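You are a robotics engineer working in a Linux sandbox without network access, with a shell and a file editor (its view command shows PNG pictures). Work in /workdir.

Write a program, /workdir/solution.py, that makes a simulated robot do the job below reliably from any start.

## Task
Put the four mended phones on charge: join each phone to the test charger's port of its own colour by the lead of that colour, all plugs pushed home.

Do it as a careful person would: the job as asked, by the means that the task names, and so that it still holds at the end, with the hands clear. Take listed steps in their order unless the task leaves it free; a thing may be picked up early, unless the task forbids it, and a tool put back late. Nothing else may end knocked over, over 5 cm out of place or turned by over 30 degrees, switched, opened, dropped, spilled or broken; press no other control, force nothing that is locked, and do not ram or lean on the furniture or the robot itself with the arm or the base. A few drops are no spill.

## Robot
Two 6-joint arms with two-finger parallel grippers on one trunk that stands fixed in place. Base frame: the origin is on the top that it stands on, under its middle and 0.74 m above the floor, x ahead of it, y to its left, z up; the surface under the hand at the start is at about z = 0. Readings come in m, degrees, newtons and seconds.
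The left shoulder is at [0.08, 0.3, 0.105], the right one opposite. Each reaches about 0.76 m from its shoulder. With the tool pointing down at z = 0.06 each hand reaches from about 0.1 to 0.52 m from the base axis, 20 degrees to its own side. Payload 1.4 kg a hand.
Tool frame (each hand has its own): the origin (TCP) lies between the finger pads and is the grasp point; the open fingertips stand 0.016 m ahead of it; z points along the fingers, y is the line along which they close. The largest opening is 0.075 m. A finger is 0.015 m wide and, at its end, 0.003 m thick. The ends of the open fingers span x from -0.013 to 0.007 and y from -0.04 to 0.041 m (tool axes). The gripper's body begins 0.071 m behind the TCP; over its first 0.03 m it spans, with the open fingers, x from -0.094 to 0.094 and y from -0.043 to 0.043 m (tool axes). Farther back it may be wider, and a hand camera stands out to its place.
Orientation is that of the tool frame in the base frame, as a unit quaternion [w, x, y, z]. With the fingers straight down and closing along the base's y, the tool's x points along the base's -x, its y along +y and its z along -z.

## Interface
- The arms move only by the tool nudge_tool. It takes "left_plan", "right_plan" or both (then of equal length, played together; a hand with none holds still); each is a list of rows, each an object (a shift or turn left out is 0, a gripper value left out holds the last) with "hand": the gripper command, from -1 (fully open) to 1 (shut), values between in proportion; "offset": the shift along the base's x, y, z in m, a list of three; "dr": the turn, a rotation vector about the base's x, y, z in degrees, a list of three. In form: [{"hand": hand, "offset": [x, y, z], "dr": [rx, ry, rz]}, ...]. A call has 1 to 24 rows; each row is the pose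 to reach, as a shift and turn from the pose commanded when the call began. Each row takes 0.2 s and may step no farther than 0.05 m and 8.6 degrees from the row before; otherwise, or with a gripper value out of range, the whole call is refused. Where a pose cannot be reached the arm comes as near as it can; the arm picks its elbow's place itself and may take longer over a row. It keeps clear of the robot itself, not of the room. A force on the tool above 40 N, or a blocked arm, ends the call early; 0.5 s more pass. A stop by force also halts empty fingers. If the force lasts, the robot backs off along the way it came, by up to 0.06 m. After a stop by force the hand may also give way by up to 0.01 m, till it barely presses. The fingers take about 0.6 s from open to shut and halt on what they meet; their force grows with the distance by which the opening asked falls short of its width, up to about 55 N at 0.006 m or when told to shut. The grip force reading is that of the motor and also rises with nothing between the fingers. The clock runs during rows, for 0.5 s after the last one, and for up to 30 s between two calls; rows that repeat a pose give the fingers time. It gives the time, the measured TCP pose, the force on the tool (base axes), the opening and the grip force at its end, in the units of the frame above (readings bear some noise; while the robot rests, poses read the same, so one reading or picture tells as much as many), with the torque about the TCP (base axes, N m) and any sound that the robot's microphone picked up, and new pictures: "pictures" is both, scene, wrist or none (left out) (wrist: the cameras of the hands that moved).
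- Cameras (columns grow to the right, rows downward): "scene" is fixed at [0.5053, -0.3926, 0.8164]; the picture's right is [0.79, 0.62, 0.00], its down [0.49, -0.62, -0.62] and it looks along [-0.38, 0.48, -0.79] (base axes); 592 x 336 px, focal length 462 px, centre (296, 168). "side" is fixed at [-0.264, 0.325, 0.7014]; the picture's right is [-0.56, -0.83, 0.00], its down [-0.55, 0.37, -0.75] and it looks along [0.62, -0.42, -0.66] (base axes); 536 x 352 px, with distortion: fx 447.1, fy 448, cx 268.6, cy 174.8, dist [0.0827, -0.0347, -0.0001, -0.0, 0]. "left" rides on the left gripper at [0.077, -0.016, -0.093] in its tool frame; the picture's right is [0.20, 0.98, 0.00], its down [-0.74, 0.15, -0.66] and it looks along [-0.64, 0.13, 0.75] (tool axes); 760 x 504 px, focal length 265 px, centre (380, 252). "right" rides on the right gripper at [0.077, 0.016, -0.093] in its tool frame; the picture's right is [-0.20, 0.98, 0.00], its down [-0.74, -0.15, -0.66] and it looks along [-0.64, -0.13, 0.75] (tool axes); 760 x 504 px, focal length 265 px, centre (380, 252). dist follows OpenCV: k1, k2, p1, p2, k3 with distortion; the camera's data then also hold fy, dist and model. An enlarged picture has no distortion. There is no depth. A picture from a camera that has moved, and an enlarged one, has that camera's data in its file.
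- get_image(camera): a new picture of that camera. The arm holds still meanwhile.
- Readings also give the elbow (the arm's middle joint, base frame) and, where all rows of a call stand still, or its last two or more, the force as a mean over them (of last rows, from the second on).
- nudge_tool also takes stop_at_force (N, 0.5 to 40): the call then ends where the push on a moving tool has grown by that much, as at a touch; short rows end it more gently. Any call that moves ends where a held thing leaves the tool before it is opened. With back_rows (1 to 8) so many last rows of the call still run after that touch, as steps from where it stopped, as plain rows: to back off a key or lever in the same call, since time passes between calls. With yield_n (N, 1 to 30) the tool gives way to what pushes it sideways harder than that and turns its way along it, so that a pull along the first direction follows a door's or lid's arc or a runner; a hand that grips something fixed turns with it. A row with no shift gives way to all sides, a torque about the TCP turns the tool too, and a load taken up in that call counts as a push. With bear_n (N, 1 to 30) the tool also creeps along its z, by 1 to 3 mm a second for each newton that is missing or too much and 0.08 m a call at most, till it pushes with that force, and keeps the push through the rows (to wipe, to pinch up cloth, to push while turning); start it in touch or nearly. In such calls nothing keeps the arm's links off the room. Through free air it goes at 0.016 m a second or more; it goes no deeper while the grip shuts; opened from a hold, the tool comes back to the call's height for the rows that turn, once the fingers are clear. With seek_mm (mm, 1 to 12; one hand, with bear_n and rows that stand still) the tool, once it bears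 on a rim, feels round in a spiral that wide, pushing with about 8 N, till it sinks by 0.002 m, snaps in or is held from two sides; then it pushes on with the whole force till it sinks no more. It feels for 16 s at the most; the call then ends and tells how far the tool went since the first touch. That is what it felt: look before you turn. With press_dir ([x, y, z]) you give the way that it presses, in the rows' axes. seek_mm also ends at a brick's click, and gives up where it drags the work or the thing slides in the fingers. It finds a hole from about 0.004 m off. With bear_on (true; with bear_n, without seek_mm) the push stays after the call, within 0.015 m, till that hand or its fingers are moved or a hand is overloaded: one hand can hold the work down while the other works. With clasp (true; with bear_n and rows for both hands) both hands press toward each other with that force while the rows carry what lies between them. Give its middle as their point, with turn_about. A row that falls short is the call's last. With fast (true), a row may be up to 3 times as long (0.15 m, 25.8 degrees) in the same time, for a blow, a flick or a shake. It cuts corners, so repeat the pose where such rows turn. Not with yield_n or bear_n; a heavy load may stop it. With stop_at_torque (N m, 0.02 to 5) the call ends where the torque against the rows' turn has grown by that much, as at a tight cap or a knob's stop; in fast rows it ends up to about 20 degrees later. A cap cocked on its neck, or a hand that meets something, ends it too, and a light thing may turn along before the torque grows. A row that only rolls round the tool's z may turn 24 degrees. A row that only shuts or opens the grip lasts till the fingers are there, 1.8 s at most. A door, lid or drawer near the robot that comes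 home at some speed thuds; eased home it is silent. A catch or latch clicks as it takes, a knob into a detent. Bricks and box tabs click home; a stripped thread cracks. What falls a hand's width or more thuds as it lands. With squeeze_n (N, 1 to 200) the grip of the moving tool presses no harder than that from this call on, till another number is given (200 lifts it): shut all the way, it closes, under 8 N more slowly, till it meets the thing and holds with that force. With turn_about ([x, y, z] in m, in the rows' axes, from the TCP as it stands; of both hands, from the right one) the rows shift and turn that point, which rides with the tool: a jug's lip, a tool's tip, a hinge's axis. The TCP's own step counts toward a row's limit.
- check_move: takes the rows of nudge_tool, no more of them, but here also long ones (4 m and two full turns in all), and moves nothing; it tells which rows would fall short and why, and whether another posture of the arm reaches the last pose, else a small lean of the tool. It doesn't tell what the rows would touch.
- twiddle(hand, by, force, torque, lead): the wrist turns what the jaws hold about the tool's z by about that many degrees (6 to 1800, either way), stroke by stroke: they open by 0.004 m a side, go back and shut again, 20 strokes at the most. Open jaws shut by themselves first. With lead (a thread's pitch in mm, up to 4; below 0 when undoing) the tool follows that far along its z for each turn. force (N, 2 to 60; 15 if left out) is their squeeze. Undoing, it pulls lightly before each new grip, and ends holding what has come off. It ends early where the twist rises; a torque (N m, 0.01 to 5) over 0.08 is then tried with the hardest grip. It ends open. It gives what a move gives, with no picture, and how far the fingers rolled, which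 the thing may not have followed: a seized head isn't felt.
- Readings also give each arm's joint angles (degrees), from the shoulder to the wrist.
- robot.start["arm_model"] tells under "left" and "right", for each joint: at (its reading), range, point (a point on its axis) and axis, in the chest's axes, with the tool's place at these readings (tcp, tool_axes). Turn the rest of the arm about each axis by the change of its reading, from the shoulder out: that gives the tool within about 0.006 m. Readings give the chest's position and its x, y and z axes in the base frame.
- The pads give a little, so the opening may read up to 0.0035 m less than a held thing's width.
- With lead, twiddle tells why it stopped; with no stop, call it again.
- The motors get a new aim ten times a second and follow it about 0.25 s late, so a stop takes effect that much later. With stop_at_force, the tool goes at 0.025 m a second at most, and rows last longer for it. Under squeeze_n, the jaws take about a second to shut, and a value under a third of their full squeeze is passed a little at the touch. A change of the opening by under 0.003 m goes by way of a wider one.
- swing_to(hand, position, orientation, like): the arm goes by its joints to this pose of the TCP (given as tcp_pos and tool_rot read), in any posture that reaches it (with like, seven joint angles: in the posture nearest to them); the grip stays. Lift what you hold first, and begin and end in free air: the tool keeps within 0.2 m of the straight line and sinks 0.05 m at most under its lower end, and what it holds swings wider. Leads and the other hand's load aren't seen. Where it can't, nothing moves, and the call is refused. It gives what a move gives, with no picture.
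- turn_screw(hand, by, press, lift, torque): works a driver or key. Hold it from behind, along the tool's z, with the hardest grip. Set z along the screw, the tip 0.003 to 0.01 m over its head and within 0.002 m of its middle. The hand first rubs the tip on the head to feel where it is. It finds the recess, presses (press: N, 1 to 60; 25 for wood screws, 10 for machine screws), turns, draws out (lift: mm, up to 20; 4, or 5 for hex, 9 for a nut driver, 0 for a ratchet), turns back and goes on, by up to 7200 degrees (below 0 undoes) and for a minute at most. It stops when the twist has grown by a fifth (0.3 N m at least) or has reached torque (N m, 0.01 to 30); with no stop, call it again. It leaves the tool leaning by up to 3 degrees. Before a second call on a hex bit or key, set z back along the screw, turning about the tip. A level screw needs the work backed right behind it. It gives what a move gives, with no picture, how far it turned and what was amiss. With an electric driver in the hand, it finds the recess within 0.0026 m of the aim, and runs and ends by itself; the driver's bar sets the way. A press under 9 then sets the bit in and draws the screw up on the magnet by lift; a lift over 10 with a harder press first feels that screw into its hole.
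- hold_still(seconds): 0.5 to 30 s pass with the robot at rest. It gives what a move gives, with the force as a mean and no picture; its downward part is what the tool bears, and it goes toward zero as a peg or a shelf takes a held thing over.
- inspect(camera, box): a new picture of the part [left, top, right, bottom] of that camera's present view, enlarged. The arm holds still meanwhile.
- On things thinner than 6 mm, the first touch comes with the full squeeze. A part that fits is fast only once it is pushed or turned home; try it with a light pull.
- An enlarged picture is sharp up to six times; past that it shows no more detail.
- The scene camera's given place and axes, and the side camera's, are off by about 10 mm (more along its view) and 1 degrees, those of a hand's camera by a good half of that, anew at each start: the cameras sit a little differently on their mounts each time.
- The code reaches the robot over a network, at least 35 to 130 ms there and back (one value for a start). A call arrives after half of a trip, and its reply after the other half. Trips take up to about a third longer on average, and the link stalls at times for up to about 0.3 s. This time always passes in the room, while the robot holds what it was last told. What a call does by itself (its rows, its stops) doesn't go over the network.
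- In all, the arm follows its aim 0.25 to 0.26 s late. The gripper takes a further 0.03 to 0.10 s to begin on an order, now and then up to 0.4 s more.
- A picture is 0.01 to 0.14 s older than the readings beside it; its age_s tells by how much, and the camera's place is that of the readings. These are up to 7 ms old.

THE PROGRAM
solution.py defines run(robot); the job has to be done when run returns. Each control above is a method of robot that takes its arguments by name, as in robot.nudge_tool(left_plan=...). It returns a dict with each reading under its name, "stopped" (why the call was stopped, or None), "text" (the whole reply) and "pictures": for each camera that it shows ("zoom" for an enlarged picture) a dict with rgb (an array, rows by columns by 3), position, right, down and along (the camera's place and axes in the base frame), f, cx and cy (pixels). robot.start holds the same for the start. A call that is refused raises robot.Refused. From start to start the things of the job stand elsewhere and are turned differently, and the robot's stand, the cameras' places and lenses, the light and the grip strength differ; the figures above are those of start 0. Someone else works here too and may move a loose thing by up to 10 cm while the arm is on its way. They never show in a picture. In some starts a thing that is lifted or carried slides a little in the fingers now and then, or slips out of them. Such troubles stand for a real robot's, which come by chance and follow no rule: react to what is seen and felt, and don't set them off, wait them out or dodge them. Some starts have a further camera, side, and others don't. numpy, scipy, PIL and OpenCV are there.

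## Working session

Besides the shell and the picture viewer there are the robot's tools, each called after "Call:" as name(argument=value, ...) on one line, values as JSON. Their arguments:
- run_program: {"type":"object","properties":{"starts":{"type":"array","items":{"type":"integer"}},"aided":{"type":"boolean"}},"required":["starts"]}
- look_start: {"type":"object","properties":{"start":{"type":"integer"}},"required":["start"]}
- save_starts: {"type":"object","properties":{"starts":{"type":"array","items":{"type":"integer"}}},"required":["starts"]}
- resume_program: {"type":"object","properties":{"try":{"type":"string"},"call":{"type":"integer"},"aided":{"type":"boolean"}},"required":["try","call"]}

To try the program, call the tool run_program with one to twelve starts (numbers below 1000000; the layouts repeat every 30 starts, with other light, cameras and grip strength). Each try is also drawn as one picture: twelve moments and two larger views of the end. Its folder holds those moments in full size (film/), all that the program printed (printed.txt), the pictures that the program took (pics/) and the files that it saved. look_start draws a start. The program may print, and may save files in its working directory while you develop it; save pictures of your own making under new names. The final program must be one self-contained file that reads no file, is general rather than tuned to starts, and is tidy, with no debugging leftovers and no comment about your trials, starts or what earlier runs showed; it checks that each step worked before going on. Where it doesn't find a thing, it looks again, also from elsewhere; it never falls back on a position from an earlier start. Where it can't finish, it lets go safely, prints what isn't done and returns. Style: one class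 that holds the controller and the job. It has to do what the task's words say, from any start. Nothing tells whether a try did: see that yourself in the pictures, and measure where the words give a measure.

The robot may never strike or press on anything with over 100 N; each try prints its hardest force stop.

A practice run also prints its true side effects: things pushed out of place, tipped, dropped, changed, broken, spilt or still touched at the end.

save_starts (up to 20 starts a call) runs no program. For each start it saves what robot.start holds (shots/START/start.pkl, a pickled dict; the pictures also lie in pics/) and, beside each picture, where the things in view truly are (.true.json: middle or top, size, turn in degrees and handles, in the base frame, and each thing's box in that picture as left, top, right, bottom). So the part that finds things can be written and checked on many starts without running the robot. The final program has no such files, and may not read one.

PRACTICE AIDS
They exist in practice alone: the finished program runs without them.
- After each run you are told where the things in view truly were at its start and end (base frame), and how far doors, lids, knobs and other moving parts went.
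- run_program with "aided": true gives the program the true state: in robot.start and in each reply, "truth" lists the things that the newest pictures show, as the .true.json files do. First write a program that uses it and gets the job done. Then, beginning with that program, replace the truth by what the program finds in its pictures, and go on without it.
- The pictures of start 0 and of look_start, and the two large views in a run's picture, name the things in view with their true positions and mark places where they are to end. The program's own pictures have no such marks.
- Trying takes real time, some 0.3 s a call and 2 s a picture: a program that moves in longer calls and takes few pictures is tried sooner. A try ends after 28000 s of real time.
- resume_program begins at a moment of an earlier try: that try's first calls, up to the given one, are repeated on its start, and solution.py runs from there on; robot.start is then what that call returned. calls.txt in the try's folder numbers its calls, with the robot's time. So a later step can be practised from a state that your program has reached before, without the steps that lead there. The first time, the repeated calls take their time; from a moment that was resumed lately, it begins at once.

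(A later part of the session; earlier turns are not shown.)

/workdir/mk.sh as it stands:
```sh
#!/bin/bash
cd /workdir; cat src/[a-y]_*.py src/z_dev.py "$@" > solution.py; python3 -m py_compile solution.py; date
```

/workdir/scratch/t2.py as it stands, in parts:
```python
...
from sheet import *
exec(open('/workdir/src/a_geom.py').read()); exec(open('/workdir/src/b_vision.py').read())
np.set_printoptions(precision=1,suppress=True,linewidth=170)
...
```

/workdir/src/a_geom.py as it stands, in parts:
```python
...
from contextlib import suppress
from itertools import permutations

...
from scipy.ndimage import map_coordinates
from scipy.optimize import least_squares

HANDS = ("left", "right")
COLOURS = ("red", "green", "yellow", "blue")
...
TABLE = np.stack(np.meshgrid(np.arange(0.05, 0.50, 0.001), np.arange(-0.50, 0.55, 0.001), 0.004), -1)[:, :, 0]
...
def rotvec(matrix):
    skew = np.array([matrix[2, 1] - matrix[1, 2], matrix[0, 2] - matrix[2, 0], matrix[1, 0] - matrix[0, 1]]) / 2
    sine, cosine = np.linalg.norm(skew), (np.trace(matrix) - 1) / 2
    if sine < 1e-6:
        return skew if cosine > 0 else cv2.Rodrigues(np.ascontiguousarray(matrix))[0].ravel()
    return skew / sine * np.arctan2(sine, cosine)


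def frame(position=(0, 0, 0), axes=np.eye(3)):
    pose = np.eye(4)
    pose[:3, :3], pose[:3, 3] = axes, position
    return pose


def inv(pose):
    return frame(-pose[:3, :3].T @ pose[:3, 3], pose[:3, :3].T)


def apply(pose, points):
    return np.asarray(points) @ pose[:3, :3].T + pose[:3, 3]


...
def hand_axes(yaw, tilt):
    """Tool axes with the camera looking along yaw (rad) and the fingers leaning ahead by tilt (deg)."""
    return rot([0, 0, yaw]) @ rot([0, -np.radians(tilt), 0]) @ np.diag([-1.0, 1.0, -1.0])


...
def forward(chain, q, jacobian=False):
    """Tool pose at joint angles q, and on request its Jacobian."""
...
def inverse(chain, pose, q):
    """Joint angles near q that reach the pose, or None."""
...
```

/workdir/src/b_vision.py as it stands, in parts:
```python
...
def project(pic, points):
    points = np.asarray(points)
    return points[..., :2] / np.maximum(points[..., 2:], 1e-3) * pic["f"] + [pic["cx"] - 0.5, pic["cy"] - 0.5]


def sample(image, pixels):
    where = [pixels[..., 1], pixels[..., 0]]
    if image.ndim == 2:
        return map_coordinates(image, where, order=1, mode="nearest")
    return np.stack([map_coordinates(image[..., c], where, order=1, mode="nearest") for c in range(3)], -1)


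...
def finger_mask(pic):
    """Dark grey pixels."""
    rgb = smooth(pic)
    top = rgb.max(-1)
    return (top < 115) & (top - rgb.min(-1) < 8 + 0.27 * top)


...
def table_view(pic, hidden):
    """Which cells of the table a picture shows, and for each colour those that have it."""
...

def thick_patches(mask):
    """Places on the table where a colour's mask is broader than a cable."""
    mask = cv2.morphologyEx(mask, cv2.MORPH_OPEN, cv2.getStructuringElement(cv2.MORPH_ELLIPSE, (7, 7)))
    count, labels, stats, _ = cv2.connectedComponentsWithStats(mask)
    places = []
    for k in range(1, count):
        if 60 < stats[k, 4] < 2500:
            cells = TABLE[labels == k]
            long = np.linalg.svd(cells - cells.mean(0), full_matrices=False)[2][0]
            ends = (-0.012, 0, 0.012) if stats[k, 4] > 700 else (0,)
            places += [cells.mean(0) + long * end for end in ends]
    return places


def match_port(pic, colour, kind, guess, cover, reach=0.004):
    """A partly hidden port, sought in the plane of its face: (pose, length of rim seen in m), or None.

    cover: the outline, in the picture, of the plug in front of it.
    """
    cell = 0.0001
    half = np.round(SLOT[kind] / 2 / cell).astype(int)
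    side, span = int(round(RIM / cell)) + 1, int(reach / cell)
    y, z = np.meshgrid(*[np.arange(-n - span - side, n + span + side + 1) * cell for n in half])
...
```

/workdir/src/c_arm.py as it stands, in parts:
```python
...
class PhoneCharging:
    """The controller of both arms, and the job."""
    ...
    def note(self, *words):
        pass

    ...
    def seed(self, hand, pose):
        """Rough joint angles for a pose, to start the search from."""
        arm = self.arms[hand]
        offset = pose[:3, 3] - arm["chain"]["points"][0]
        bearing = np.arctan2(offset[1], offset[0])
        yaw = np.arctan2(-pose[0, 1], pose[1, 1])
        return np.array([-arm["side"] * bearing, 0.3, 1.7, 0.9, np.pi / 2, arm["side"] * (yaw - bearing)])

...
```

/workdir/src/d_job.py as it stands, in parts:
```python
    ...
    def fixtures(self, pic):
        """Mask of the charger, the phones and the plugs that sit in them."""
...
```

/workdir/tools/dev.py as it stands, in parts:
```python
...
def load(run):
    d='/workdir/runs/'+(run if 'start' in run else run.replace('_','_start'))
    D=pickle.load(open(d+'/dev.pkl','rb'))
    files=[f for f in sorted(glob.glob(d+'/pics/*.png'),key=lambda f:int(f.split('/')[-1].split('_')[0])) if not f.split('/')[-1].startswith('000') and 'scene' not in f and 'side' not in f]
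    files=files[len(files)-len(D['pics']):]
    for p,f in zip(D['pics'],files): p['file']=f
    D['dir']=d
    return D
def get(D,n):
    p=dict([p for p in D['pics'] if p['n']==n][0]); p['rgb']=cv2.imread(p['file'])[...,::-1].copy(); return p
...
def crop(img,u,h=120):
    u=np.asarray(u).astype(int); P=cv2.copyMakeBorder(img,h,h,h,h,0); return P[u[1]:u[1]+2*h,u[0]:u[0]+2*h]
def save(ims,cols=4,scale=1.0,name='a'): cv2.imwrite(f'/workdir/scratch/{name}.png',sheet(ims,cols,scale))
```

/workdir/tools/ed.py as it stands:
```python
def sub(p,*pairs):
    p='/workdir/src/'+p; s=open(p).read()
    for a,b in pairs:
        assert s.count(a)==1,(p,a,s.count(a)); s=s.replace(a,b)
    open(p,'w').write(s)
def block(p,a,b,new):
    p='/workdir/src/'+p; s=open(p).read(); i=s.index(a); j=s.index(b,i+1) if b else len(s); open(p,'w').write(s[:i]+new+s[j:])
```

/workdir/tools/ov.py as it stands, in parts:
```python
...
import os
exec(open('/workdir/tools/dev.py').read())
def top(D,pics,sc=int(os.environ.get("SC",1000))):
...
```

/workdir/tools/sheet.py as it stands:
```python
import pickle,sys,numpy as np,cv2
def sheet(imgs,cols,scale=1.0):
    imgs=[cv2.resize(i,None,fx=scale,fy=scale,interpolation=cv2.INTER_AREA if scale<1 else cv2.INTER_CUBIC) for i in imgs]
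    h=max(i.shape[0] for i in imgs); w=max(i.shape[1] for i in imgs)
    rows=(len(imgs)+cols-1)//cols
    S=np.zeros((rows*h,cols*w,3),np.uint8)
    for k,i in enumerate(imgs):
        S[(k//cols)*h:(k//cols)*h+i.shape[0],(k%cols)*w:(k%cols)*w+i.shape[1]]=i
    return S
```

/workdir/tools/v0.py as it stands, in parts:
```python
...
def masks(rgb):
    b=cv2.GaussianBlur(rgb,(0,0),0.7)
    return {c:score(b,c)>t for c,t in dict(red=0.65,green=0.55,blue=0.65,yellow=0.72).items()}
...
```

View /workdir/scratch/a.png

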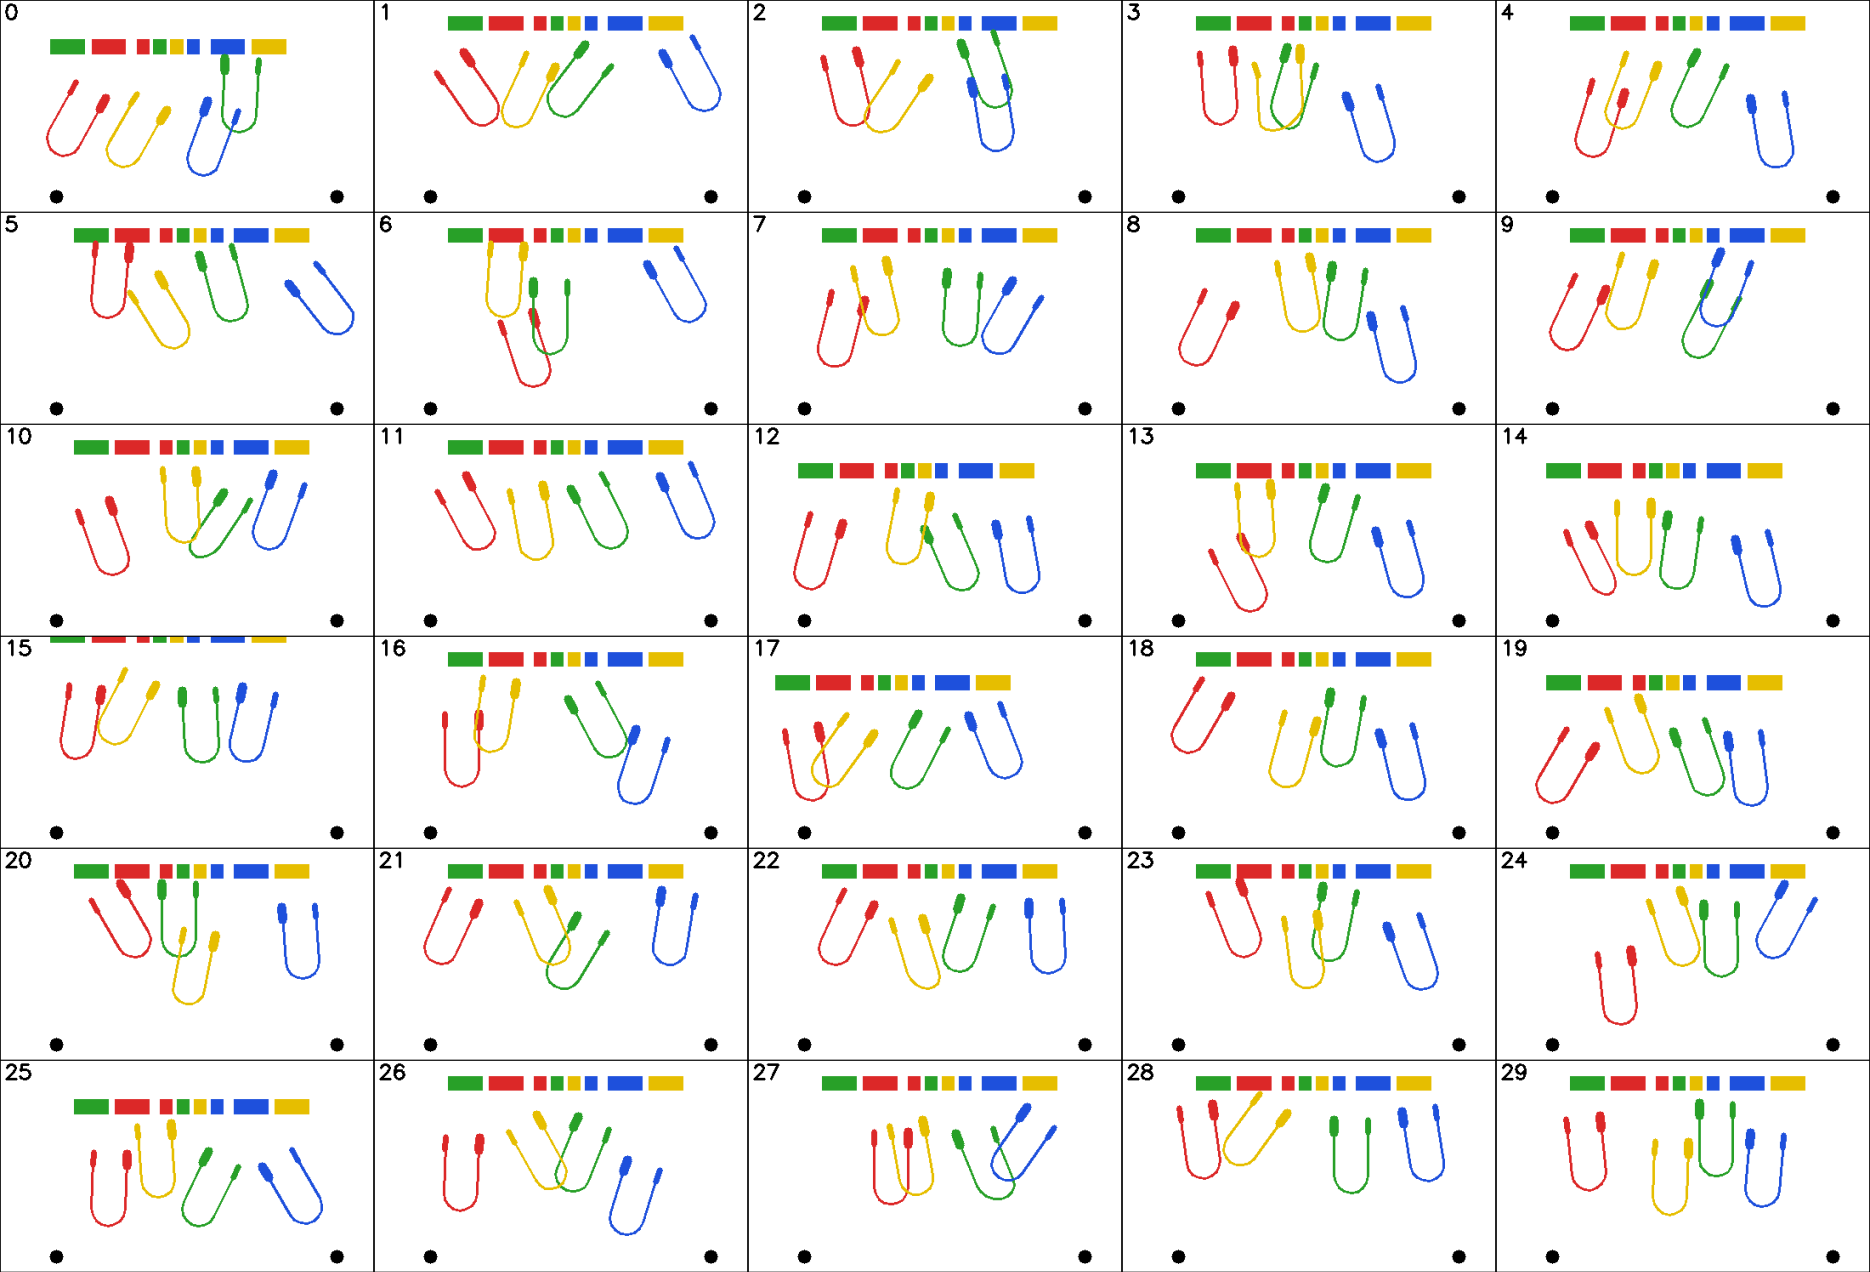

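```bash
cd /workdir && python3 tools/ins.py f 024; sed -n '/^\[[0-9]*|27[0-9]\]/,/^\[[0-9]*|30[0-9]\]/p' runs/024_start20/log.txt | grep -v sees | cut -c1-260 | head -50
```

```text
1 112 l green n False 0, 0.0005 down [ 1.1  0.6 -0. ] gate [-4.5 -1.3  2.5] touch [-0.5  0.1 -2.4] rest [-0.3  0.1 -4. ] 17.0
16 187 l green n False 0, 0.0005 down [0.3 2.1 0.2] gate [-5.  -0.6  2.6] touch [-1.5 -1.1 -3.3] rest [ 4.3 -1.  -3.5] 17.0
18 187 r yellow n False 0, 0.0005 down [-1.3  0.9  0. ] gate [-4.4  1.1  3.3] touch [-2.3  2.  -4.5] rest [-0.2  0.8 -6.4] 17.0
18 228 l red w False 0, 0.0005 down [-1.3  1.7  0.3] gate [-3.7 -1.   3.7] touch [-1.8 -2.4 -0.9] rest [-2.4 -2.3 -0.7] 17.0
18 287 r blue w False 0, 0.0005 down [-1.2  0.5  0.2] gate [-4.8  0.5  2.7] touch [ 0.2  0.1 -3.5] rest [-0.1  0.1 -3.7] 17.0
20 91 r yellow w False 0, 0.0005 down [-0.9 -0.3  0.4] gate [-5.4  0.3  3.6] touch [-1.9  1.8 -3.1] rest [-2.2  1.7 -3.7] 17.0
20 103 r yellow w False 0, 0.002 down [-0.9 -0.3  0.4] gate [-5.6  1.1  5.4] touch [-1.5  1.3  0.2] rest [-1.5  1.5  1.1] 17.0
20 115 r yellow w False 0, -0.001 down [-0.9 -0.3  0.4] gate [-5.   0.5  1.8] touch [-1.8  1.2 -4.2] rest [-2.   1.1 -4.1] 17.0
20 126 r yellow w False 0.001, 0.001 down [-0.9 -0.3  0.4] gate [-5.6  1.4  3.8] touch [-1.6  2.7 -0.3] rest [-1.9  2.7  0.7] 17.0
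23 147 r blue w False 0, 0.0005 down [-1.8  2.1  0.2] gate [-5.2  0.2  2.8] touch [ 1.4  1.  -1.9] rest [ 1.2  1.1 -1.6] 17.0
23 207 r yellow w False 0, 0.0005 down [-0.9  1.3  0.2] gate [-5.2  0.2  2.8] touch [-1.6  1.5 -1.5] rest [-1.5  1.2 -0.6] 17.0
23 219 r yellow w False 0, 0.002 down [-0.9  1.3  0.2] gate [-5.5  0.2  4.6] touch [-1.2  2.7 -0.7] rest [-1.5  1.7 -0.5] 17.0
23 254 r yellow n False 0, 0.0005 down [-0.2  1.2 -0.1] gate [-5.   0.8  2.8] touch [-2.2  2.9 -3.8] rest [-2.4  2.1 -4.1] 17.0
23 265 r yellow n False 0, 0.002 down [-0.2  1.2 -0.1] gate [-4.3  0.6  5. ] touch [-2.1  1.8 -3. ] rest [-2.3  1.6 -3.3] 17.0
27 86 l yellow w False 0, 0.0005 down [0.3 2.4 0.4] gate [-5.5 -0.9  3.3] touch [-2.  -0.4 -3.1] rest [-2.4 -0.1 -3.4] 17.0
27 148 r red w False 0, 0.0005 down [-0.6 -0.1 -0.3] gate [-12.9  -6.7  -2.4] touch [-2.5 -6.5 -1.6] rest [-0.2 -9.9 -0.8] 17.0
27 162 r red w False 0, 0.002 down [-0.6 -0.1 -0.3] gate [-7.3 -1.6  1.4] touch [ 1.7 -0.8  2. ] rest [ 7.7 -1.   1.4] 17.0
27 176 r red w False 0, -0.001 down [-0.6 -0.1 -0.3] gate [3.6 1.3 1.2] touch [3.9 1.3 1. ] rest [5.6 0.7 1.8] 17.0
27 190 r red w False 0.001, 0.001 down [-0.6 -0.1 -0.3] gate [-7.1  6.1  5.8] touch [1.6 5.9 2. ] rest [1.3 5.1 2.7] 17.0
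6 114 r blue n False 0, 0.0005 down [-0.5 -0.2 -0. ] gate [-4.3  0.7  3.1] touch [ 0.8  2.  -2.6] rest [ 0.7  1.5 -3.7] 17.0
8 78 l red w False 0, 0.0005 down [-1.3 -0.1  0.3] gate [-4.7 -0.9  2.7] touch [ 0.9 -2.2 -0.3] rest [ 1.1 -1.1 -0.3] 17.0
8 162 l green n False 0, 0.0005 down [-0.1 -1.8  0.1] gate [-5.2 -0.1  2.5] touch [ 0.1 -2.5 -3.1] rest [ 0.2 -2.3 -4.2] 17.0
8 175 l green n False 0, 0.002 down [-0.1 -1.8  0.1] gate [-6.2 -0.7  5.1] touch [ 0.2 -1.8 -1.6] rest [ 0.1 -1.3 -2.6] 17.0
8 236 r yellow n False 0, 0.0005 down [ 0.1  1.1 -0.3] gate [-5.6  1.1  2.4] touch [-1.4  1.4 -4.7] rest [ 0.1  1.  -5.5] 17.0
9 118 l green n False 0, 0.0005 down [-0.  -2.5  0.1] gate [-5.7 -1.1  2.6] touch [-0.9 -1.4 -3.4] rest [ 5.1 -1.4 -3.4] 17.0
l w 28 of 31 down [0.2 0.7 0.3]±[1.4 1.6 0.3] touch [ 0.1 -0.8  1. ]±[0.8 0.5 0.6] rest [ 8.2 -0.3  1.6]±[1.  0.5 0.5] F [28]
l n 22 of 27 down [ 0.7  0.4 -0.2]±[1.  1.6 0.7] touch [-0.6 -0.7  1.1]±[0.9 0.6 0.7] rest [ 5.9 -0.3  1.8]±[3.4 0.8 0.7] F [21  1]
r w 14 of 26 down [-0.5  0.1  0.5]±[1.3 1.3 0.6] touch [0.7 0.5 0.7]±[1.1 1.  0.5] rest [8.7 0.2 1.2]±[1.  0.7 0.8] F [14]
r n 19 of 24 down [0.2 0.3 0. ]±[1.7 2.1 0.2] touch [-0.4  0.7  0.8]±[1.1 0.7 1.1] rest [5.6 0.2 1.3]±[1.4 0.8 1.2] F [19]
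[511|271] MARK m9 271
[511|271] PLAN ['blue'] []
[516|274] PLAN ['blue'] []
[516|274] MOVE right ('blue', 'wide') [ 227.88 -187.82    4.05] [0. 0. 9.] -> False
[520|276]   close 0.89 (np.float64(0.86), '[ 234.34 -188.26    3.89] [-0.14 -1.52 11.3 ]') 0.86
[523|278]   close 0.6 (np.float64(0.6), '[ 235.11 -188.81    4.02] [-0.64 -0.2   9.55]') 0.60 0.46
[523|278]   down [-3.37 -0.54  2.01] [ 2.35 -0.55 -3.28] [-0.66 -0.46 -2.53]
[527|280]   close 0.66 (np.float64(0.6), '[ 232.24 -189.93    5.5 ] [-1.7   1.28  7.99]') 0.68 0.60
[527|280]   down [ 2.16 -0.02  0.19] [-1.67  0.03  0.65] [-0.32 -1.12 -2.04]
[529|281] SEND stopped in row 1 (right hand): the force on the tool passed its limit at 40 N (the readings are from after the stop); the commanded pose is now the measured one clock: 529.2
left_tcp_pos: [0.3857, 0.3111, 0.1338]
left_tool_rot: [0.117, 0.034, 0.992, 0.032]
left_ft_force: [0.2, -0.1, -0.2]
left_mean force: [-4.73, -0.57, -2.65]
left_ft_torque: [-0.02, 0.0, 0.03]
left_grip_width: 0.0224
left_grip_force: 0.0
left_joint angles: [0.2, 8.7, 0.0, 92.6, 65.2, 93.2, -4.1]
left_elbow: [0.1227, 0.3014, 0.364]
right_tcp_pos: [0.234, -0.1759, 0.0227]
right_tool_rot: [0.238, -0.074, 0.968, 0.04]
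right_ft_force: [1.2, 0.6, 1.0]
right_mean force: [-5.93, 0.24, 18.4]
right_ft_torque: [-0.01, 0.13, 0.03]
right_grip_width: 0.0151
right_grip_force: 52.2
right_joint angles: [39.0, -25.3, 0.0, 149.1, 30.6, 101.5, 27.7]
right_elbow: [-0.0111, -0.358, 0.3428]
right joints allow a turn about the tool's z of: [90.0, -160.0]
chest position: [-0.0001, 0.0003, 0.1049]
chest axes: [[1.0, 0.0, 0.0], [0.0, 1.0, 0.0], [0.0, 0.0, 1.0]]
stops so far: 1, the hardest at 40 N
stopped in row 1 (right hand): the force on the tool passed its limit at 40 N (the readings are from after the stop); the commanded pose is now the measured one
[529|281] TROUBLE the right arm did not get through its move
[529|281]   width 0.0151
[532|282]   width 0.0154
[538|285] MARK m10 285
[540|287] PLAN ['blue'] []
[540|287] MOVE right ('blue', 'wide') [ 233.16 -184.05    4.05] [ 0.  0. 18.] -> False
[544|289]   close 0.9 (np.float64(0.92), '[ 238.82 -182.49    4.5 ] [-0.22 -1.   16.84]') 0.92
[548|291]   close 0.67 (np.float64(0.63), '[ 237.42 -184.22    5.54] [-0.67  0.68 14.59]') 0.68 0.63
[548|291]   down [ 0.04 -0.44  0.08] [ 0.25 -0.47 -0.14] [-0.58 -0.99 -2.07]
[550|292] SEND stopped in row 1 (right hand): the force on the tool passed its limit at 40 N (the readings are from after the stop); the commanded pose is now the measured one clock: 549.5
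left_tcp_pos: [0.3856, 0.3111, 0.1339]
left_tool_rot: [0.117, 0.034, 0.992, 0.032]
left_ft_force: [-0.6, 0.0, 0.3]
left_mean force: [-0.9, -1.15, -0.04]
left_ft_torque: [0.03, -0.05, 0.0]
left_grip_width: 0.0224
left_grip_force: 0.0
```

```bash
cd /workdir && cat > scratch/cr1.py <<'EOF'
exec(open('/workdir/tools/dev.py').read())
def disc(r): return cv2.getStructuringElement(cv2.MORPH_ELLIPSE,(2*r+1,2*r+1))
def find_crossings(seen, masks):
    found=[]
    for a in range(4):
      for b in range(a):
        pair=COLOURS[a],COLOURS[b]
        touch=cv2.dilate(masks[pair[0]],disc(2))&cv2.dilate(masks[pair[1]],disc(2))
        count,labels=cv2.connectedComponents(cv2.dilate(touch,disc(8)))
        for k in range(1,count):
            window=labels==k
            pieces=[(cv2.connectedComponentsWithStats(masks[c]*window)[2][1:,4]>12).sum() for c in pair]
            place=TABLE[window].mean(0)[:2]
            found.append((pair,pieces,place,seen[window].mean()))
    return found
COL=dict(red=(40,40,220),green=(40,160,40),blue=(220,80,30),yellow=(0,190,230))
ims=[]
for a in sys.argv[1:]:
    r,ns=a.split(':'); D=load(r); lo,hi=map(int,ns.split('-'))
    j=PhoneCharging.__new__(PhoneCharging); j.__dict__.update(D['marks']['survey'][1])
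    for p in D['pics']:
        if p['f']<400 and lo<=p['n']<=hi:
            pic=get(D,p['n']); seen,masks=table_view(pic,j.fixtures(pic)|finger_mask(pic))
            u=project(pic,apply(inv(pic['pose']),TABLE)); rgb=sample(pic['rgb'].astype(np.float32),u)[...,::-1].astype(np.uint8)*seen[...,None]
            for pair,pieces,place,s in find_crossings(seen,masks):
                c=np.round((place-TABLE[0,0,:2])*1000).astype(int)
                m=np.full(rgb.shape,255,np.uint8)
                for k in COLOURS: m[masks[k]>0]=COL[k]
                t=np.vstack([cv2.resize(crop(i,c,30),None,fx=3,fy=3,interpolation=cv2.INTER_NEAREST if i is m else cv2.INTER_CUBIC).transpose(1,0,2)[::-1,::-1] for i in (rgb,m)]).copy()
                cv2.putText(t,f"{r[4:]}:{p['n']} {pair[0][0]}{pieces[0]} {pair[1][0]}{pieces[1]} {s:.2f}",(2,195),0,0.5,(0,0,0),1); ims.append(t)
print(len(ims)); save(ims[:40],10,1.0)
EOF
python3 scratch/cr1.py 024_0:30-42 024_2:30-40 024_6:30-44 024_9:30-42 024_12:30-42 024_16:30-40 024_20:30-42 024_23:30-42 024_27:30-39
```

```text
42
```

View /workdir/scratch/a.png

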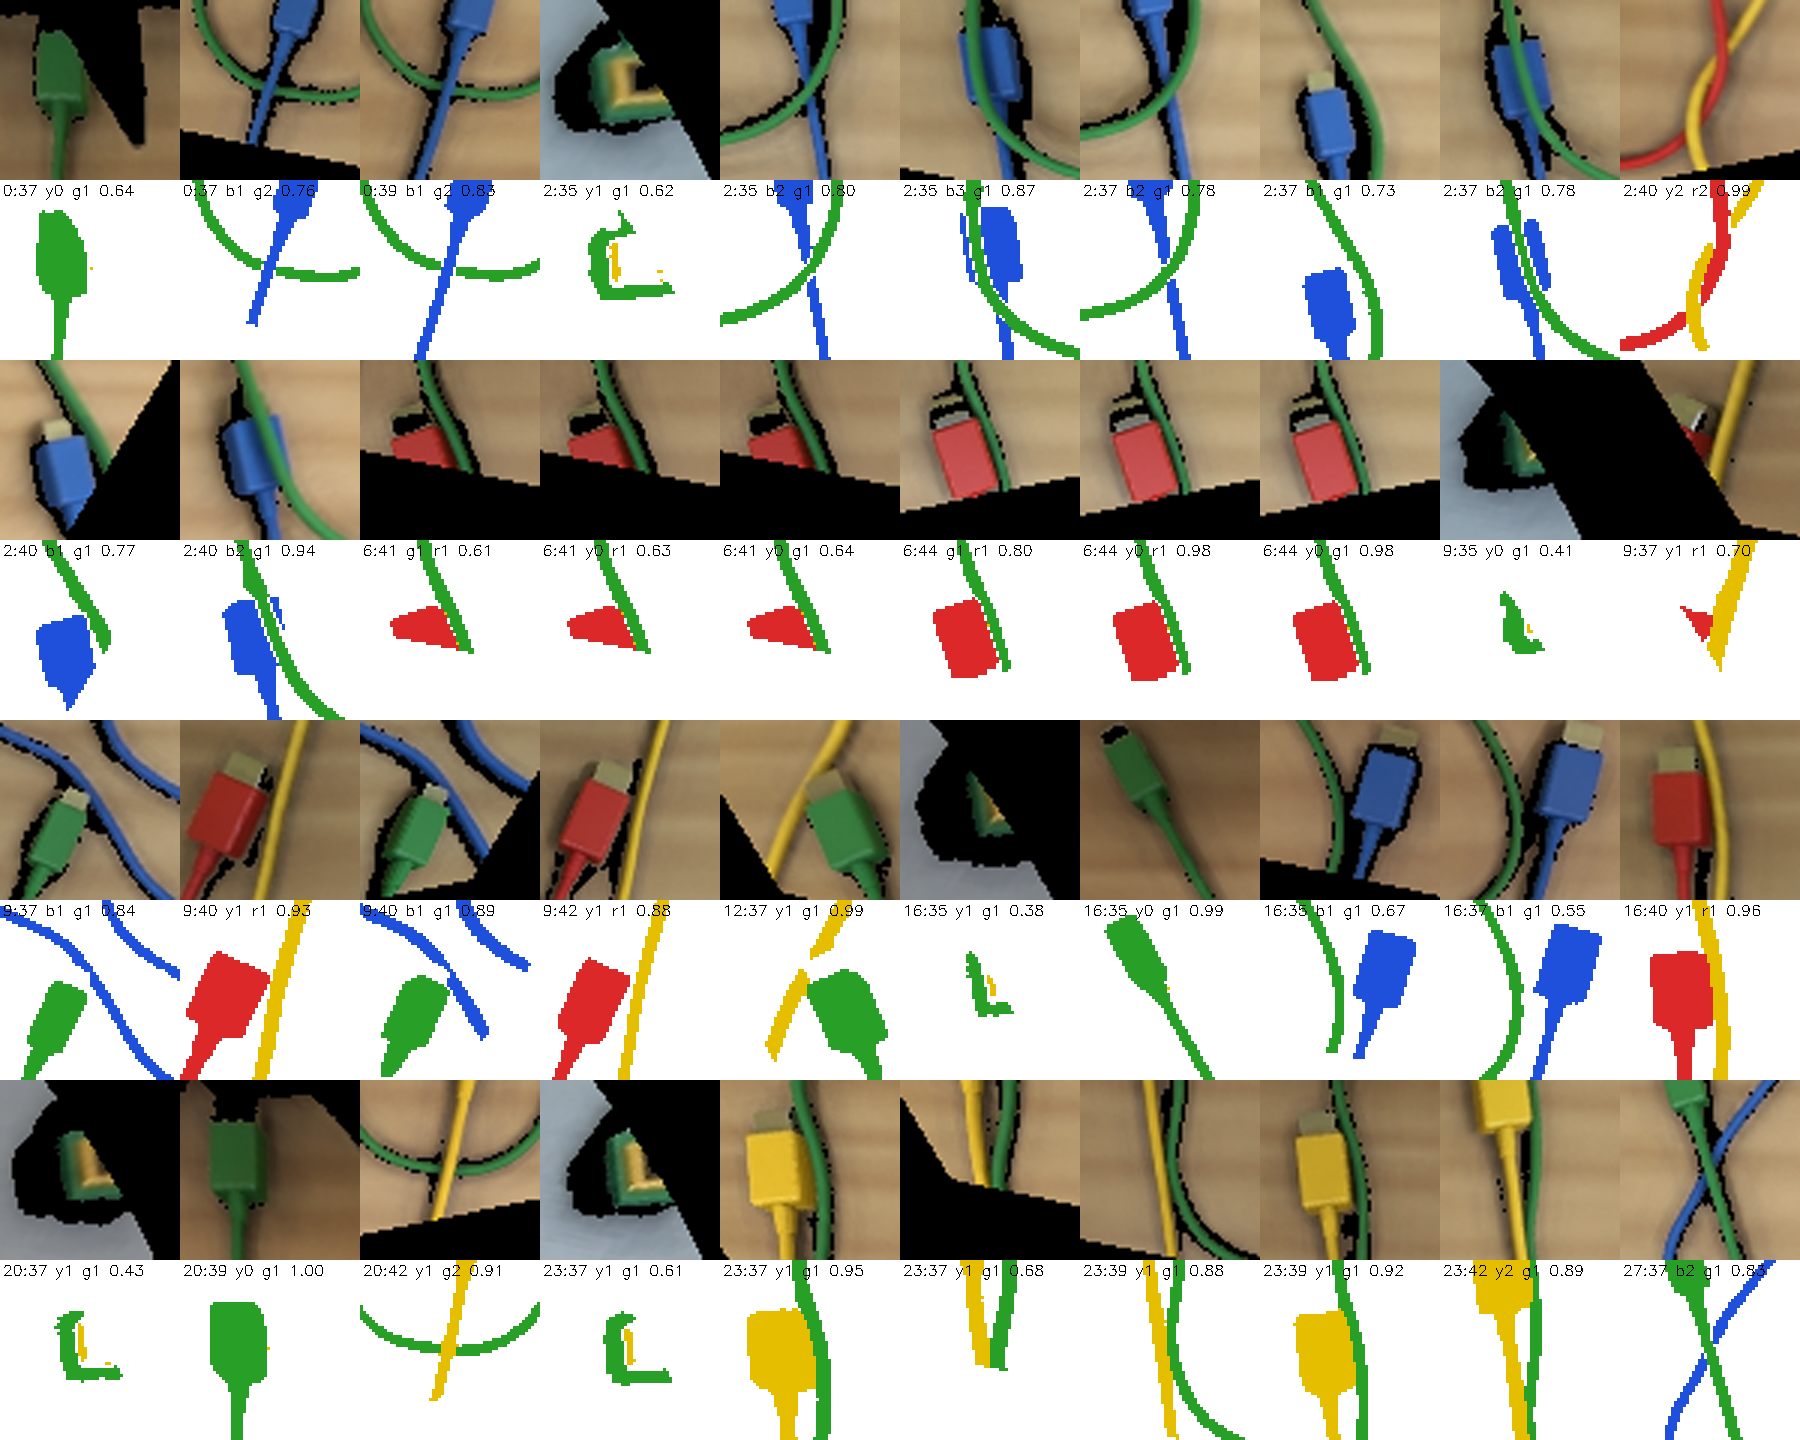

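```bash
cd /workdir && cp -r src scratch/old/src_024 && python3 - <<'EOF'
exec(open('tools/ed.py').read())
sub('a_geom.py',("from itertools import permutations","from itertools import combinations, permutations"),
 ("from scipy.optimize import least_squares\n","from scipy.optimize import least_squares\nfrom scipy.spatial.distance import cdist\n"))
sub('b_vision.py',("def match_port(",'''def find_crossings(masks):
    """Where one cable is cut in two by another that lies on it: a list of (upper colour, lower colour, place)."""
    found = []
    for lower, mask in masks.items():
        count, labels, stats, _ = cv2.connectedComponentsWithStats(mask)
        pieces = [np.argwhere(labels == k) for k in range(1, count) if 15 < stats[k, 4] < 4000]
        for first, second in combinations(pieces, 2):
            distances = cdist(first, second)
            a, b = np.unravel_index(distances.argmin(), distances.shape)
            line = tuple(np.linspace(first[a], second[b], 15).round().astype(int).T)
            found += [(upper, lower, TABLE[line].mean(0)[:2]) for upper in masks
                      if upper != lower and distances[a, b] < 22 and masks[upper][line].mean() > 0.3]
    return found


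def match_port('''),
("def thick_patches(mask):\n    \"\"\"Places on the table where a colour's mask is broader than a cable.\"\"\"\n    mask = cv2.morphologyEx(mask, cv2.MORPH_OPEN, cv2.getStructuringElement(cv2.MORPH_ELLIPSE, (7, 7)))\n    count, labels, stats, _ = cv2.connectedComponentsWithStats(mask)",
 "def broad(mask, size):\n    \"\"\"The parts of a mask that are at least so many cells wide.\"\"\"\n    disc = cv2.getStructuringElement(cv2.MORPH_ELLIPSE, (size, size))\n    return cv2.morphologyEx(mask.astype(np.uint8), cv2.MORPH_OPEN, disc)\n\n\ndef thick_patches(mask):\n    \"\"\"Places on the table where a colour's mask is broader than a cable.\"\"\"\n    count, labels, stats, _ = cv2.connectedComponentsWithStats(broad(mask, 7))"))
EOF
cat > scratch/cr2.py <<'EOF'
exec(open('/workdir/tools/dev.py').read())
ims=[]
for a in sys.argv[1:]:
    r,ns=a.split(':'); D=load(r); lo,hi=map(int,ns.split('-'))
    j=PhoneCharging.__new__(PhoneCharging); j.__dict__.update(D['marks']['survey'][1])
    for p in D['pics']:
        if p['f']<400 and lo<=p['n']<=hi:
            pic=get(D,p['n']); seen,masks=table_view(pic,j.fixtures(pic)|(broad(finger_mask(pic),13)>0))
            u=project(pic,apply(inv(pic['pose']),TABLE)); rgb=sample(pic['rgb'].astype(np.float32),u)[...,::-1].astype(np.uint8)*seen[...,None]
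            for up,lw,place in find_crossings(masks):
                c=np.round((place-TABLE[0,0,:2])*1000).astype(int)
                t=cv2.resize(crop(rgb,c,25),None,fx=2.6,fy=2.6,interpolation=cv2.INTER_CUBIC).transpose(1,0,2)[::-1,::-1].copy()
                cv2.putText(t,f"{r[4:]}:{p['n']} {up[0]}/{lw[0]}",(2,14),0,0.5,(255,255,255),1); ims.append(t)
print(len(ims)); save(ims[:96],12,1.0)
EOF
python3 scratch/cr2.py 024_{0,1,2,6,8,9,12,16,18,20,23,27}:30-150
```

```text
40
```

View /workdir/scratch/a.png

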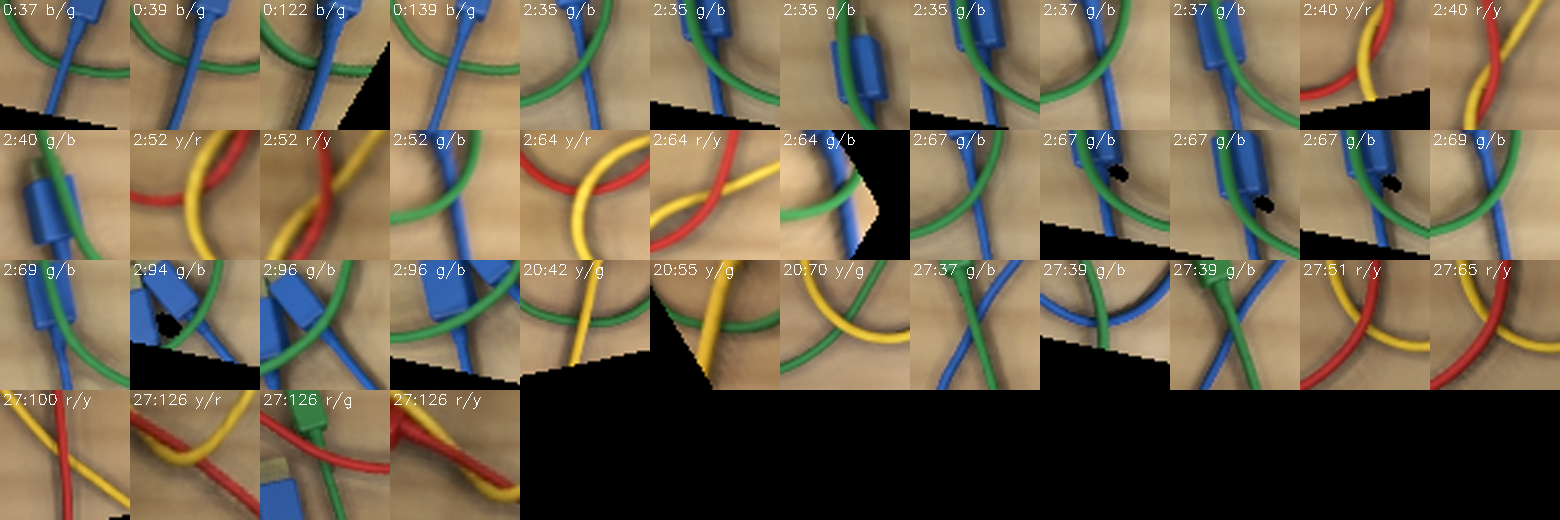

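```bash
cd /workdir && grep -A26 SEND runs/024_start0/log.txt | grep -E "SEND|left_tcp_pos|left_joint|reach|body" | cut -c1-420 | head -24; sed -n 45,50p runs/024_start0/calls.txt | cut -c1-200; python3 -c "
import pickle;s=pickle.load(open('shots/0/start.pkl','rb'));m=s['arm_model']['left'];print(m['range'],m['point'])"
```

```text
[78|49] SEND None clock: 77.7
left_tcp_pos: [0.2508, 0.2059, 0.0598]
left_joint angles: [26.2, -26.7, 0.0, 140.8, 40.6, 89.1, -3.5]
left hand out of reach, approached as far as the arm can: row 5 (row 5: the arm would meet the robot's body; short by 0.004 m and 1.0 degrees)
[122|72] SEND None clock: 121.5
left_tcp_pos: [0.2682, 0.2823, 0.0618]
left_joint angles: [4.3, -26.9, 0.0, 140.1, 42.7, 85.2, -15.7]
left hand out of reach, approached as far as the arm can: row 6 (row 6: the arm would meet the robot's body; short by 0.008 m and 2.0 degrees)
[145|85] SEND None clock: 145.4
left_tcp_pos: [0.2377, 0.2148, 0.0576]
left_joint angles: [27.3, -28.4, 0.0, 141.6, 43.7, 93.0, 4.1]
left hand out of reach, approached as far as the arm can: row 5 (row 5: the arm would meet the robot's body; short by 0.012 m and 2.0 degrees)
[174|100] SEND None clock: 174.1
left_tcp_pos: [0.2696, 0.2747, 0.0627]
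left_joint angles: [7.1, -26.9, 0.0, 140.1, 42.1, 86.9, -12.5]
left hand out of reach, approached as far as the arm can: row 6 (row 6: the arm would meet the robot's body; short by 0.005 m and 1.0 degrees)
45 71.9 s nudge_tool
46 72.0 s inspect
47 74.3 s nudge_tool
48 76.1 s nudge_tool
49 77.7 s nudge_tool
50 79.7 s nudge_tool
[[-148.0, 173.0], [-88.0, 118.0], [0.0, 0.0], [2.0, 175.0], [-88.0, 88.0], [2.0, 178.0], [-118.0, 118.0]] [[0.06, 0.3, -0.0409], [0.08, 0.2997, 0.0], [0.08, 0.2997, 0.0], [0.1924, 0.2985, 0.2389], [0.4442, 0.2956, 0.2529], [0.4828, 0.2952, 0.1785], [0.4429, 0.2952, 0.1436]]
```

```bash
cd /workdir && cat > scratch/e13.py <<'EOF'
def experiment(job):
    for hand in ('left',):
        arm=job.arms[hand]; o=forward(arm['chain'],arm['aim'])
        for tilt,z in ((25,0.064),(25,0.02),(0,0.1),(-20,0.1)):
          for y in (0.0,0.1,0.14,0.18,0.22,0.26,0.30,0.36,0.42):
            pose=frame([0.33,y*arm['side'],z],hand_axes(0,tilt))
            rows=[]
            xs=np.arange(0.33,0.12,-0.01)
            for x in xs:
                p=frame([x,y*arm['side'],z],hand_axes(0,tilt))
                rows.append({"offset":(p[:3,3]-o[:3,3]).tolist(),"dr":np.degrees(rotvec(p[:3,:3]@o[:3,:3].T)).tolist()})
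            r=job.robot.check_move(**{hand+'_plan':rows})
            import re
            m=re.search(r'rows? (\d+)',r['text'])
            k=int(m.group(1))-1 if m else len(xs)-1
            p=frame([xs[k],y*arm['side'],z],hand_axes(0,tilt)); q=inverse(arm['chain'],p,job.seed(hand,p))
            job.note(tilt,z,y,round(xs[k],2),None if q is None else np.degrees(q).round(0),r['text'][:160].replace('\n',' '))
EOF
./mk.sh scratch/e13.py
```

```text
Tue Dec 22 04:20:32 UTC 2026
```

Call:
run_program(starts=[0], aided=true)

```text
start 0: the program ran to its end; ended at 3 s after 36 calls; force stops 0; side effects: none; picture: runs/025_start0/film.png
truly, at the start (base frame, m): green lead middle [0.271, -0.092, 0.002]; wide green plug middle [0.36, -0.061, 0.004], turned -93.0 degrees; narrow green plug middle [0.356, -0.133, 0.004], turned -93.0 degrees; red lead middle [0.219, 0.275, 0.002]; wide red plug middle [0.277, 0.201, 0.004], turned -119.0 degrees; narrow red plug middle [0.312, 0.264, 0.004], turned -119.0 degrees; blue lead middle [0.177, -0.024, 0.003]; wide blue plug middle [0.271, -0.019, 0.004], turned -110.0 degrees; narrow blue plug middle [0.248, -0.085, 0.004], turned -109.0 degrees; yellow lead middle [0.194, 0.145, 0.002]; wide yellow plug middle [0.252, 0.071, 0.004], turned -120.0 degrees; narrow yellow plug middle [0.287, 0.134, 0.004], turned -120.0 degrees; green phone middle [0.459, 0.275, 0.031], turned -90.0 degrees; large camera middle [0.365, -0.309, 0.016], turned -86.0 degrees; logic board middle [0.365, -0.365, 0.015], turned -86.0 degrees; red phone middle [0.459, 0.187, 0.031], turned -90.0 degrees
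truly, at the end (base frame, m): green lead middle [0.271, -0.092, 0.002]; wide green plug middle [0.36, -0.061, 0.004], turned -93.0 degrees; narrow green plug middle [0.356, -0.133, 0.004], turned -93.0 degrees; red lead middle [0.219, 0.275, 0.002]; wide red plug middle [0.277, 0.201, 0.004], turned -119.0 degrees; narrow red plug middle [0.312, 0.264, 0.004], turned -119.0 degrees; blue lead middle [0.177, -0.024, 0.003]; wide blue plug middle [0.271, -0.019, 0.004], turned -110.0 degrees; narrow blue plug middle [0.248, -0.085, 0.004], turned -109.0 degrees; yellow lead middle [0.194, 0.145, 0.002]; wide yellow plug middle [0.252, 0.071, 0.004], turned -120.0 degrees; narrow yellow plug middle [0.287, 0.134, 0.004], turned -120.0 degrees; green phone middle [0.459, 0.275, 0.031], turned -90.0 degrees; large camera middle [0.365, -0.309, 0.016], turned -86.0 degrees; logic board middle [0.365, -0.365, 0.015], turned -86.0 degrees; red phone middle [0.459, 0.187, 0.031], turned -90.0 degrees
```

```bash
cd /workdir && cut -c1-215 runs/025_start0/log.txt
```

```text
/workdir/runs/025_start0
[0|1] 25 0.064 0.0 0.14 [ 81.   7. 110.  58. 115.  80.] left hand would fall short: row 20, 21 (row 20: the arm would meet the robot's body; short by 0.006 m and 0.0 degrees; no clear posture reaches the last pose f
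[0|2] 25 0.064 0.1 0.13 [ 79. -15. 131.  59. 114.  78.] every row is in reach
[0|3] 25 0.064 0.14 0.13 [ 76. -25. 137.  61. 114.  75.] every row is in reach
[0|4] 25 0.064 0.18 0.13 [ 72. -36. 143.  65. 114.  70.] every row is in reach
[0|5] 25 0.064 0.22 0.14 [ 58. -48. 146.  67. 111.  56.] left hand would fall short: row 20, 21 (row 20: the arm would meet the robot's body; short by 0.009 m and 0.0 degrees; no clear posture reaches the last pose 
[0|6] 25 0.064 0.26 0.21 [ 18. -42. 146.  52.  98.  17.] left hand would fall short: row 13, 14, 15, 16, 17, 18, 19, 20, 21 (row 13: the arm would meet the robot's body; short by 0.013 m and 0.0 degrees; no clear po
[0|7] 25 0.064 0.3 0.26 [ -0. -30. 141.  44.  90.   0.] left hand would fall short: row 8, 9, 10, 11, 12, 13, 14, 15, 16, 17, 18, 19, 20, 21 (row 8: the arm would meet the robot's body; short by 0.004 m and 0.0 degr
[0|8] 25 0.064 0.36 0.24 [-22. -32. 142.  46.  81. -20.] left hand would fall short: row 10, 11, 12, 13, 14, 15, 16, 17, 18, 19, 20, 21 (row 10: the arm would meet the robot's body; short by 0.009 m and 0.0 degrees;
[0|9] 25 0.064 0.42 0.13 [-72. -36. 143.  65.  66. -70.] every row is in reach
[0|10] 25 0.02 0.0 0.16 [ 77.  11. 117.  47. 114.  76.] left hand would fall short: row 18, 19, 20, 21 (row 18: the arm would meet the robot's body; short by 0.011 m and 0.0 degrees; no clear posture reaches the las
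[0|11] 25 0.02 0.1 0.13 [ 79. -12. 139.  48. 114.  78.] every row is in reach
[0|12] 25 0.02 0.14 0.13 [ 76. -22. 146.  50. 114.  75.] every row is in reach
[0|13] 25 0.02 0.18 0.13 [ 72. -34. 152.  54. 114.  70.] every row is in reach
[0|14] 25 0.02 0.22 0.14 [ 58. -48. 156.  57. 111.  56.] left hand would fall short: row 20, 21 (row 20: the arm would meet the robot's body; short by 0.01 m and 0.0 degrees; no clear posture reaches the last pose f
[0|15] 25 0.02 0.26 0.23 [ 16. -34. 153.  37.  97.  15.] left hand would fall short: row 11, 12, 13, 14, 15, 16, 17, 18, 19, 20, 21 (row 11: the arm would meet the robot's body; short by 0.011 m and 0.0 degrees; no 
[0|16] 25 0.02 0.3 0.25 [ -0. -30. 152.  33.  90.   0.] left hand would fall short: row 9, 10, 11, 12, 13, 14, 15, 16, 17, 18, 19, 20, 21 (row 9: the arm would meet the robot's body; short by 0.012 m and 0.0 degrees
[0|17] 25 0.02 0.36 0.24 [-22. -29. 151.  35.  81. -20.] left hand would fall short: row 10, 11, 12, 13, 14, 15, 16, 17, 18, 19, 20, 21 (row 10: the arm would meet the robot's body; short by 0.013 m and 0.0 degrees;
[0|18] 25 0.02 0.42 0.13 [-72. -34. 152.  54.  66. -70.] every row is in reach
[0|19] 0 0.1 0.0 0.13 [69. 11. 98. 71. 90. 69.] every row is in reach
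[0|20] 0 0.1 0.1 0.13 [ 60.  -9. 118.  70.  90.  60.] every row is in reach
[0|21] 0 0.1 0.14 0.13 [ 54. -17. 124.  72.  90.  54.] every row is in reach
[0|22] 0 0.1 0.18 0.13 [ 46. -24. 129.  75.  90.  46.] every row is in reach
[0|23] 0 0.1 0.22 0.13 [ 35. -30. 132.  78.  90.  35.] every row is in reach
[0|24] 0 0.1 0.26 0.13 [ 19. -35. 134.  80.  90.  19.] left hand would fall short: row 21 (row 21: the arm would meet the robot's body; short by 0.004 m and 0.0 degrees; no clear posture reaches the last pose from h
[0|25] 0 0.1 0.3 0.16 [ -0. -29. 132.  77.  90.   0.] left hand would fall short: row 18, 19, 20, 21 (row 18: the arm would meet the robot's body; short by 0.005 m and 0.0 degrees; no clear posture reaches the last
[0|26] 0 0.1 0.36 0.13 [-28. -33. 134.  79.  90. -28.] left hand would fall short: row 21 (row 21: the arm would meet the robot's body; short by 0.004 m and 0.0 degrees; no clear posture reaches the last pose from h
[0|27] 0 0.1 0.42 0.13 [-46. -24. 129.  75.  90. -46.] every row is in reach
[0|28] -20 0.1 0.0 0.33 None left hand would fall short: row 1, 2, 3, 4, 5, 6, 7, 8, 9, 10 (row 1: joint 4 at its end (1 is at the shoulder); short by 0.151 m and 10.0 degrees; another post
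[0|29] -20 0.1 0.1 0.33 [28. 40. 63. 95. 81. 27.] left hand would fall short: row 1, 2, 3, 4 (row 1: joint 4 at its end (1 is at the shoulder); short by 0.082 m and 8.0 degrees; another posture of the arm reach
[0|30] -20 0.1 0.14 0.33 [23. 35. 70. 93. 82. 22.] left hand would fall short: row 1, 2, 3 (row 1: joint 4 at its end (1 is at the shoulder); short by 0.052 m and 7.0 degrees; another posture of the arm reaches 
[0|31] -20 0.1 0.18 0.33 [18. 32. 76. 91. 84. 17.] left hand would fall short: row 1, 2, 3 (row 1: joint 4 at its end (1 is at the shoulder); short by 0.042 m and 6.0 degrees; another posture of the arm reaches 
[0|32] -20 0.1 0.22 0.33 [12. 30. 79. 90. 86. 12.] left hand would fall short: row 1, 2 (row 1: joint 4 at its end (1 is at the shoulder); short by 0.022 m and 5.0 degrees; another posture of the arm reaches the
[0|33] -20 0.1 0.26 0.33 [ 6. 28. 82. 90. 88.  6.] left hand would fall short: row 1, 2, 21 (row 1: joint 4 at its end (1 is at the shoulder); short by 0.016 m and 5.0 degrees; no clear posture reaches the last 
[0|34] -20 0.1 0.3 0.33 [ 0. 28. 82. 90. 90.  0.] left hand would fall short: row 1, 2, 21 (row 1: joint 4 at its end (1 is at the shoulder); short by 0.016 m and 5.0 degrees; no clear posture reaches the last 
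[0|35] -20 0.1 0.36 0.33 [-9. 29. 81. 90. 93. -9.] left hand would fall short: row 1, 2, 21 (row 1: joint 4 at its end (1 is at the shoulder); short by 0.021 m and 5.0 degrees; no clear posture reaches the last 
[0|36] -20 0.1 0.42 0.33 [-18.  32.  76.  91.  96. -17.] left hand would fall short: row 1, 2 (row 1: joint 4 at its end (1 is at the shoulder); short by 0.049 m and 7.0 degrees; another posture of the arm reaches t
```

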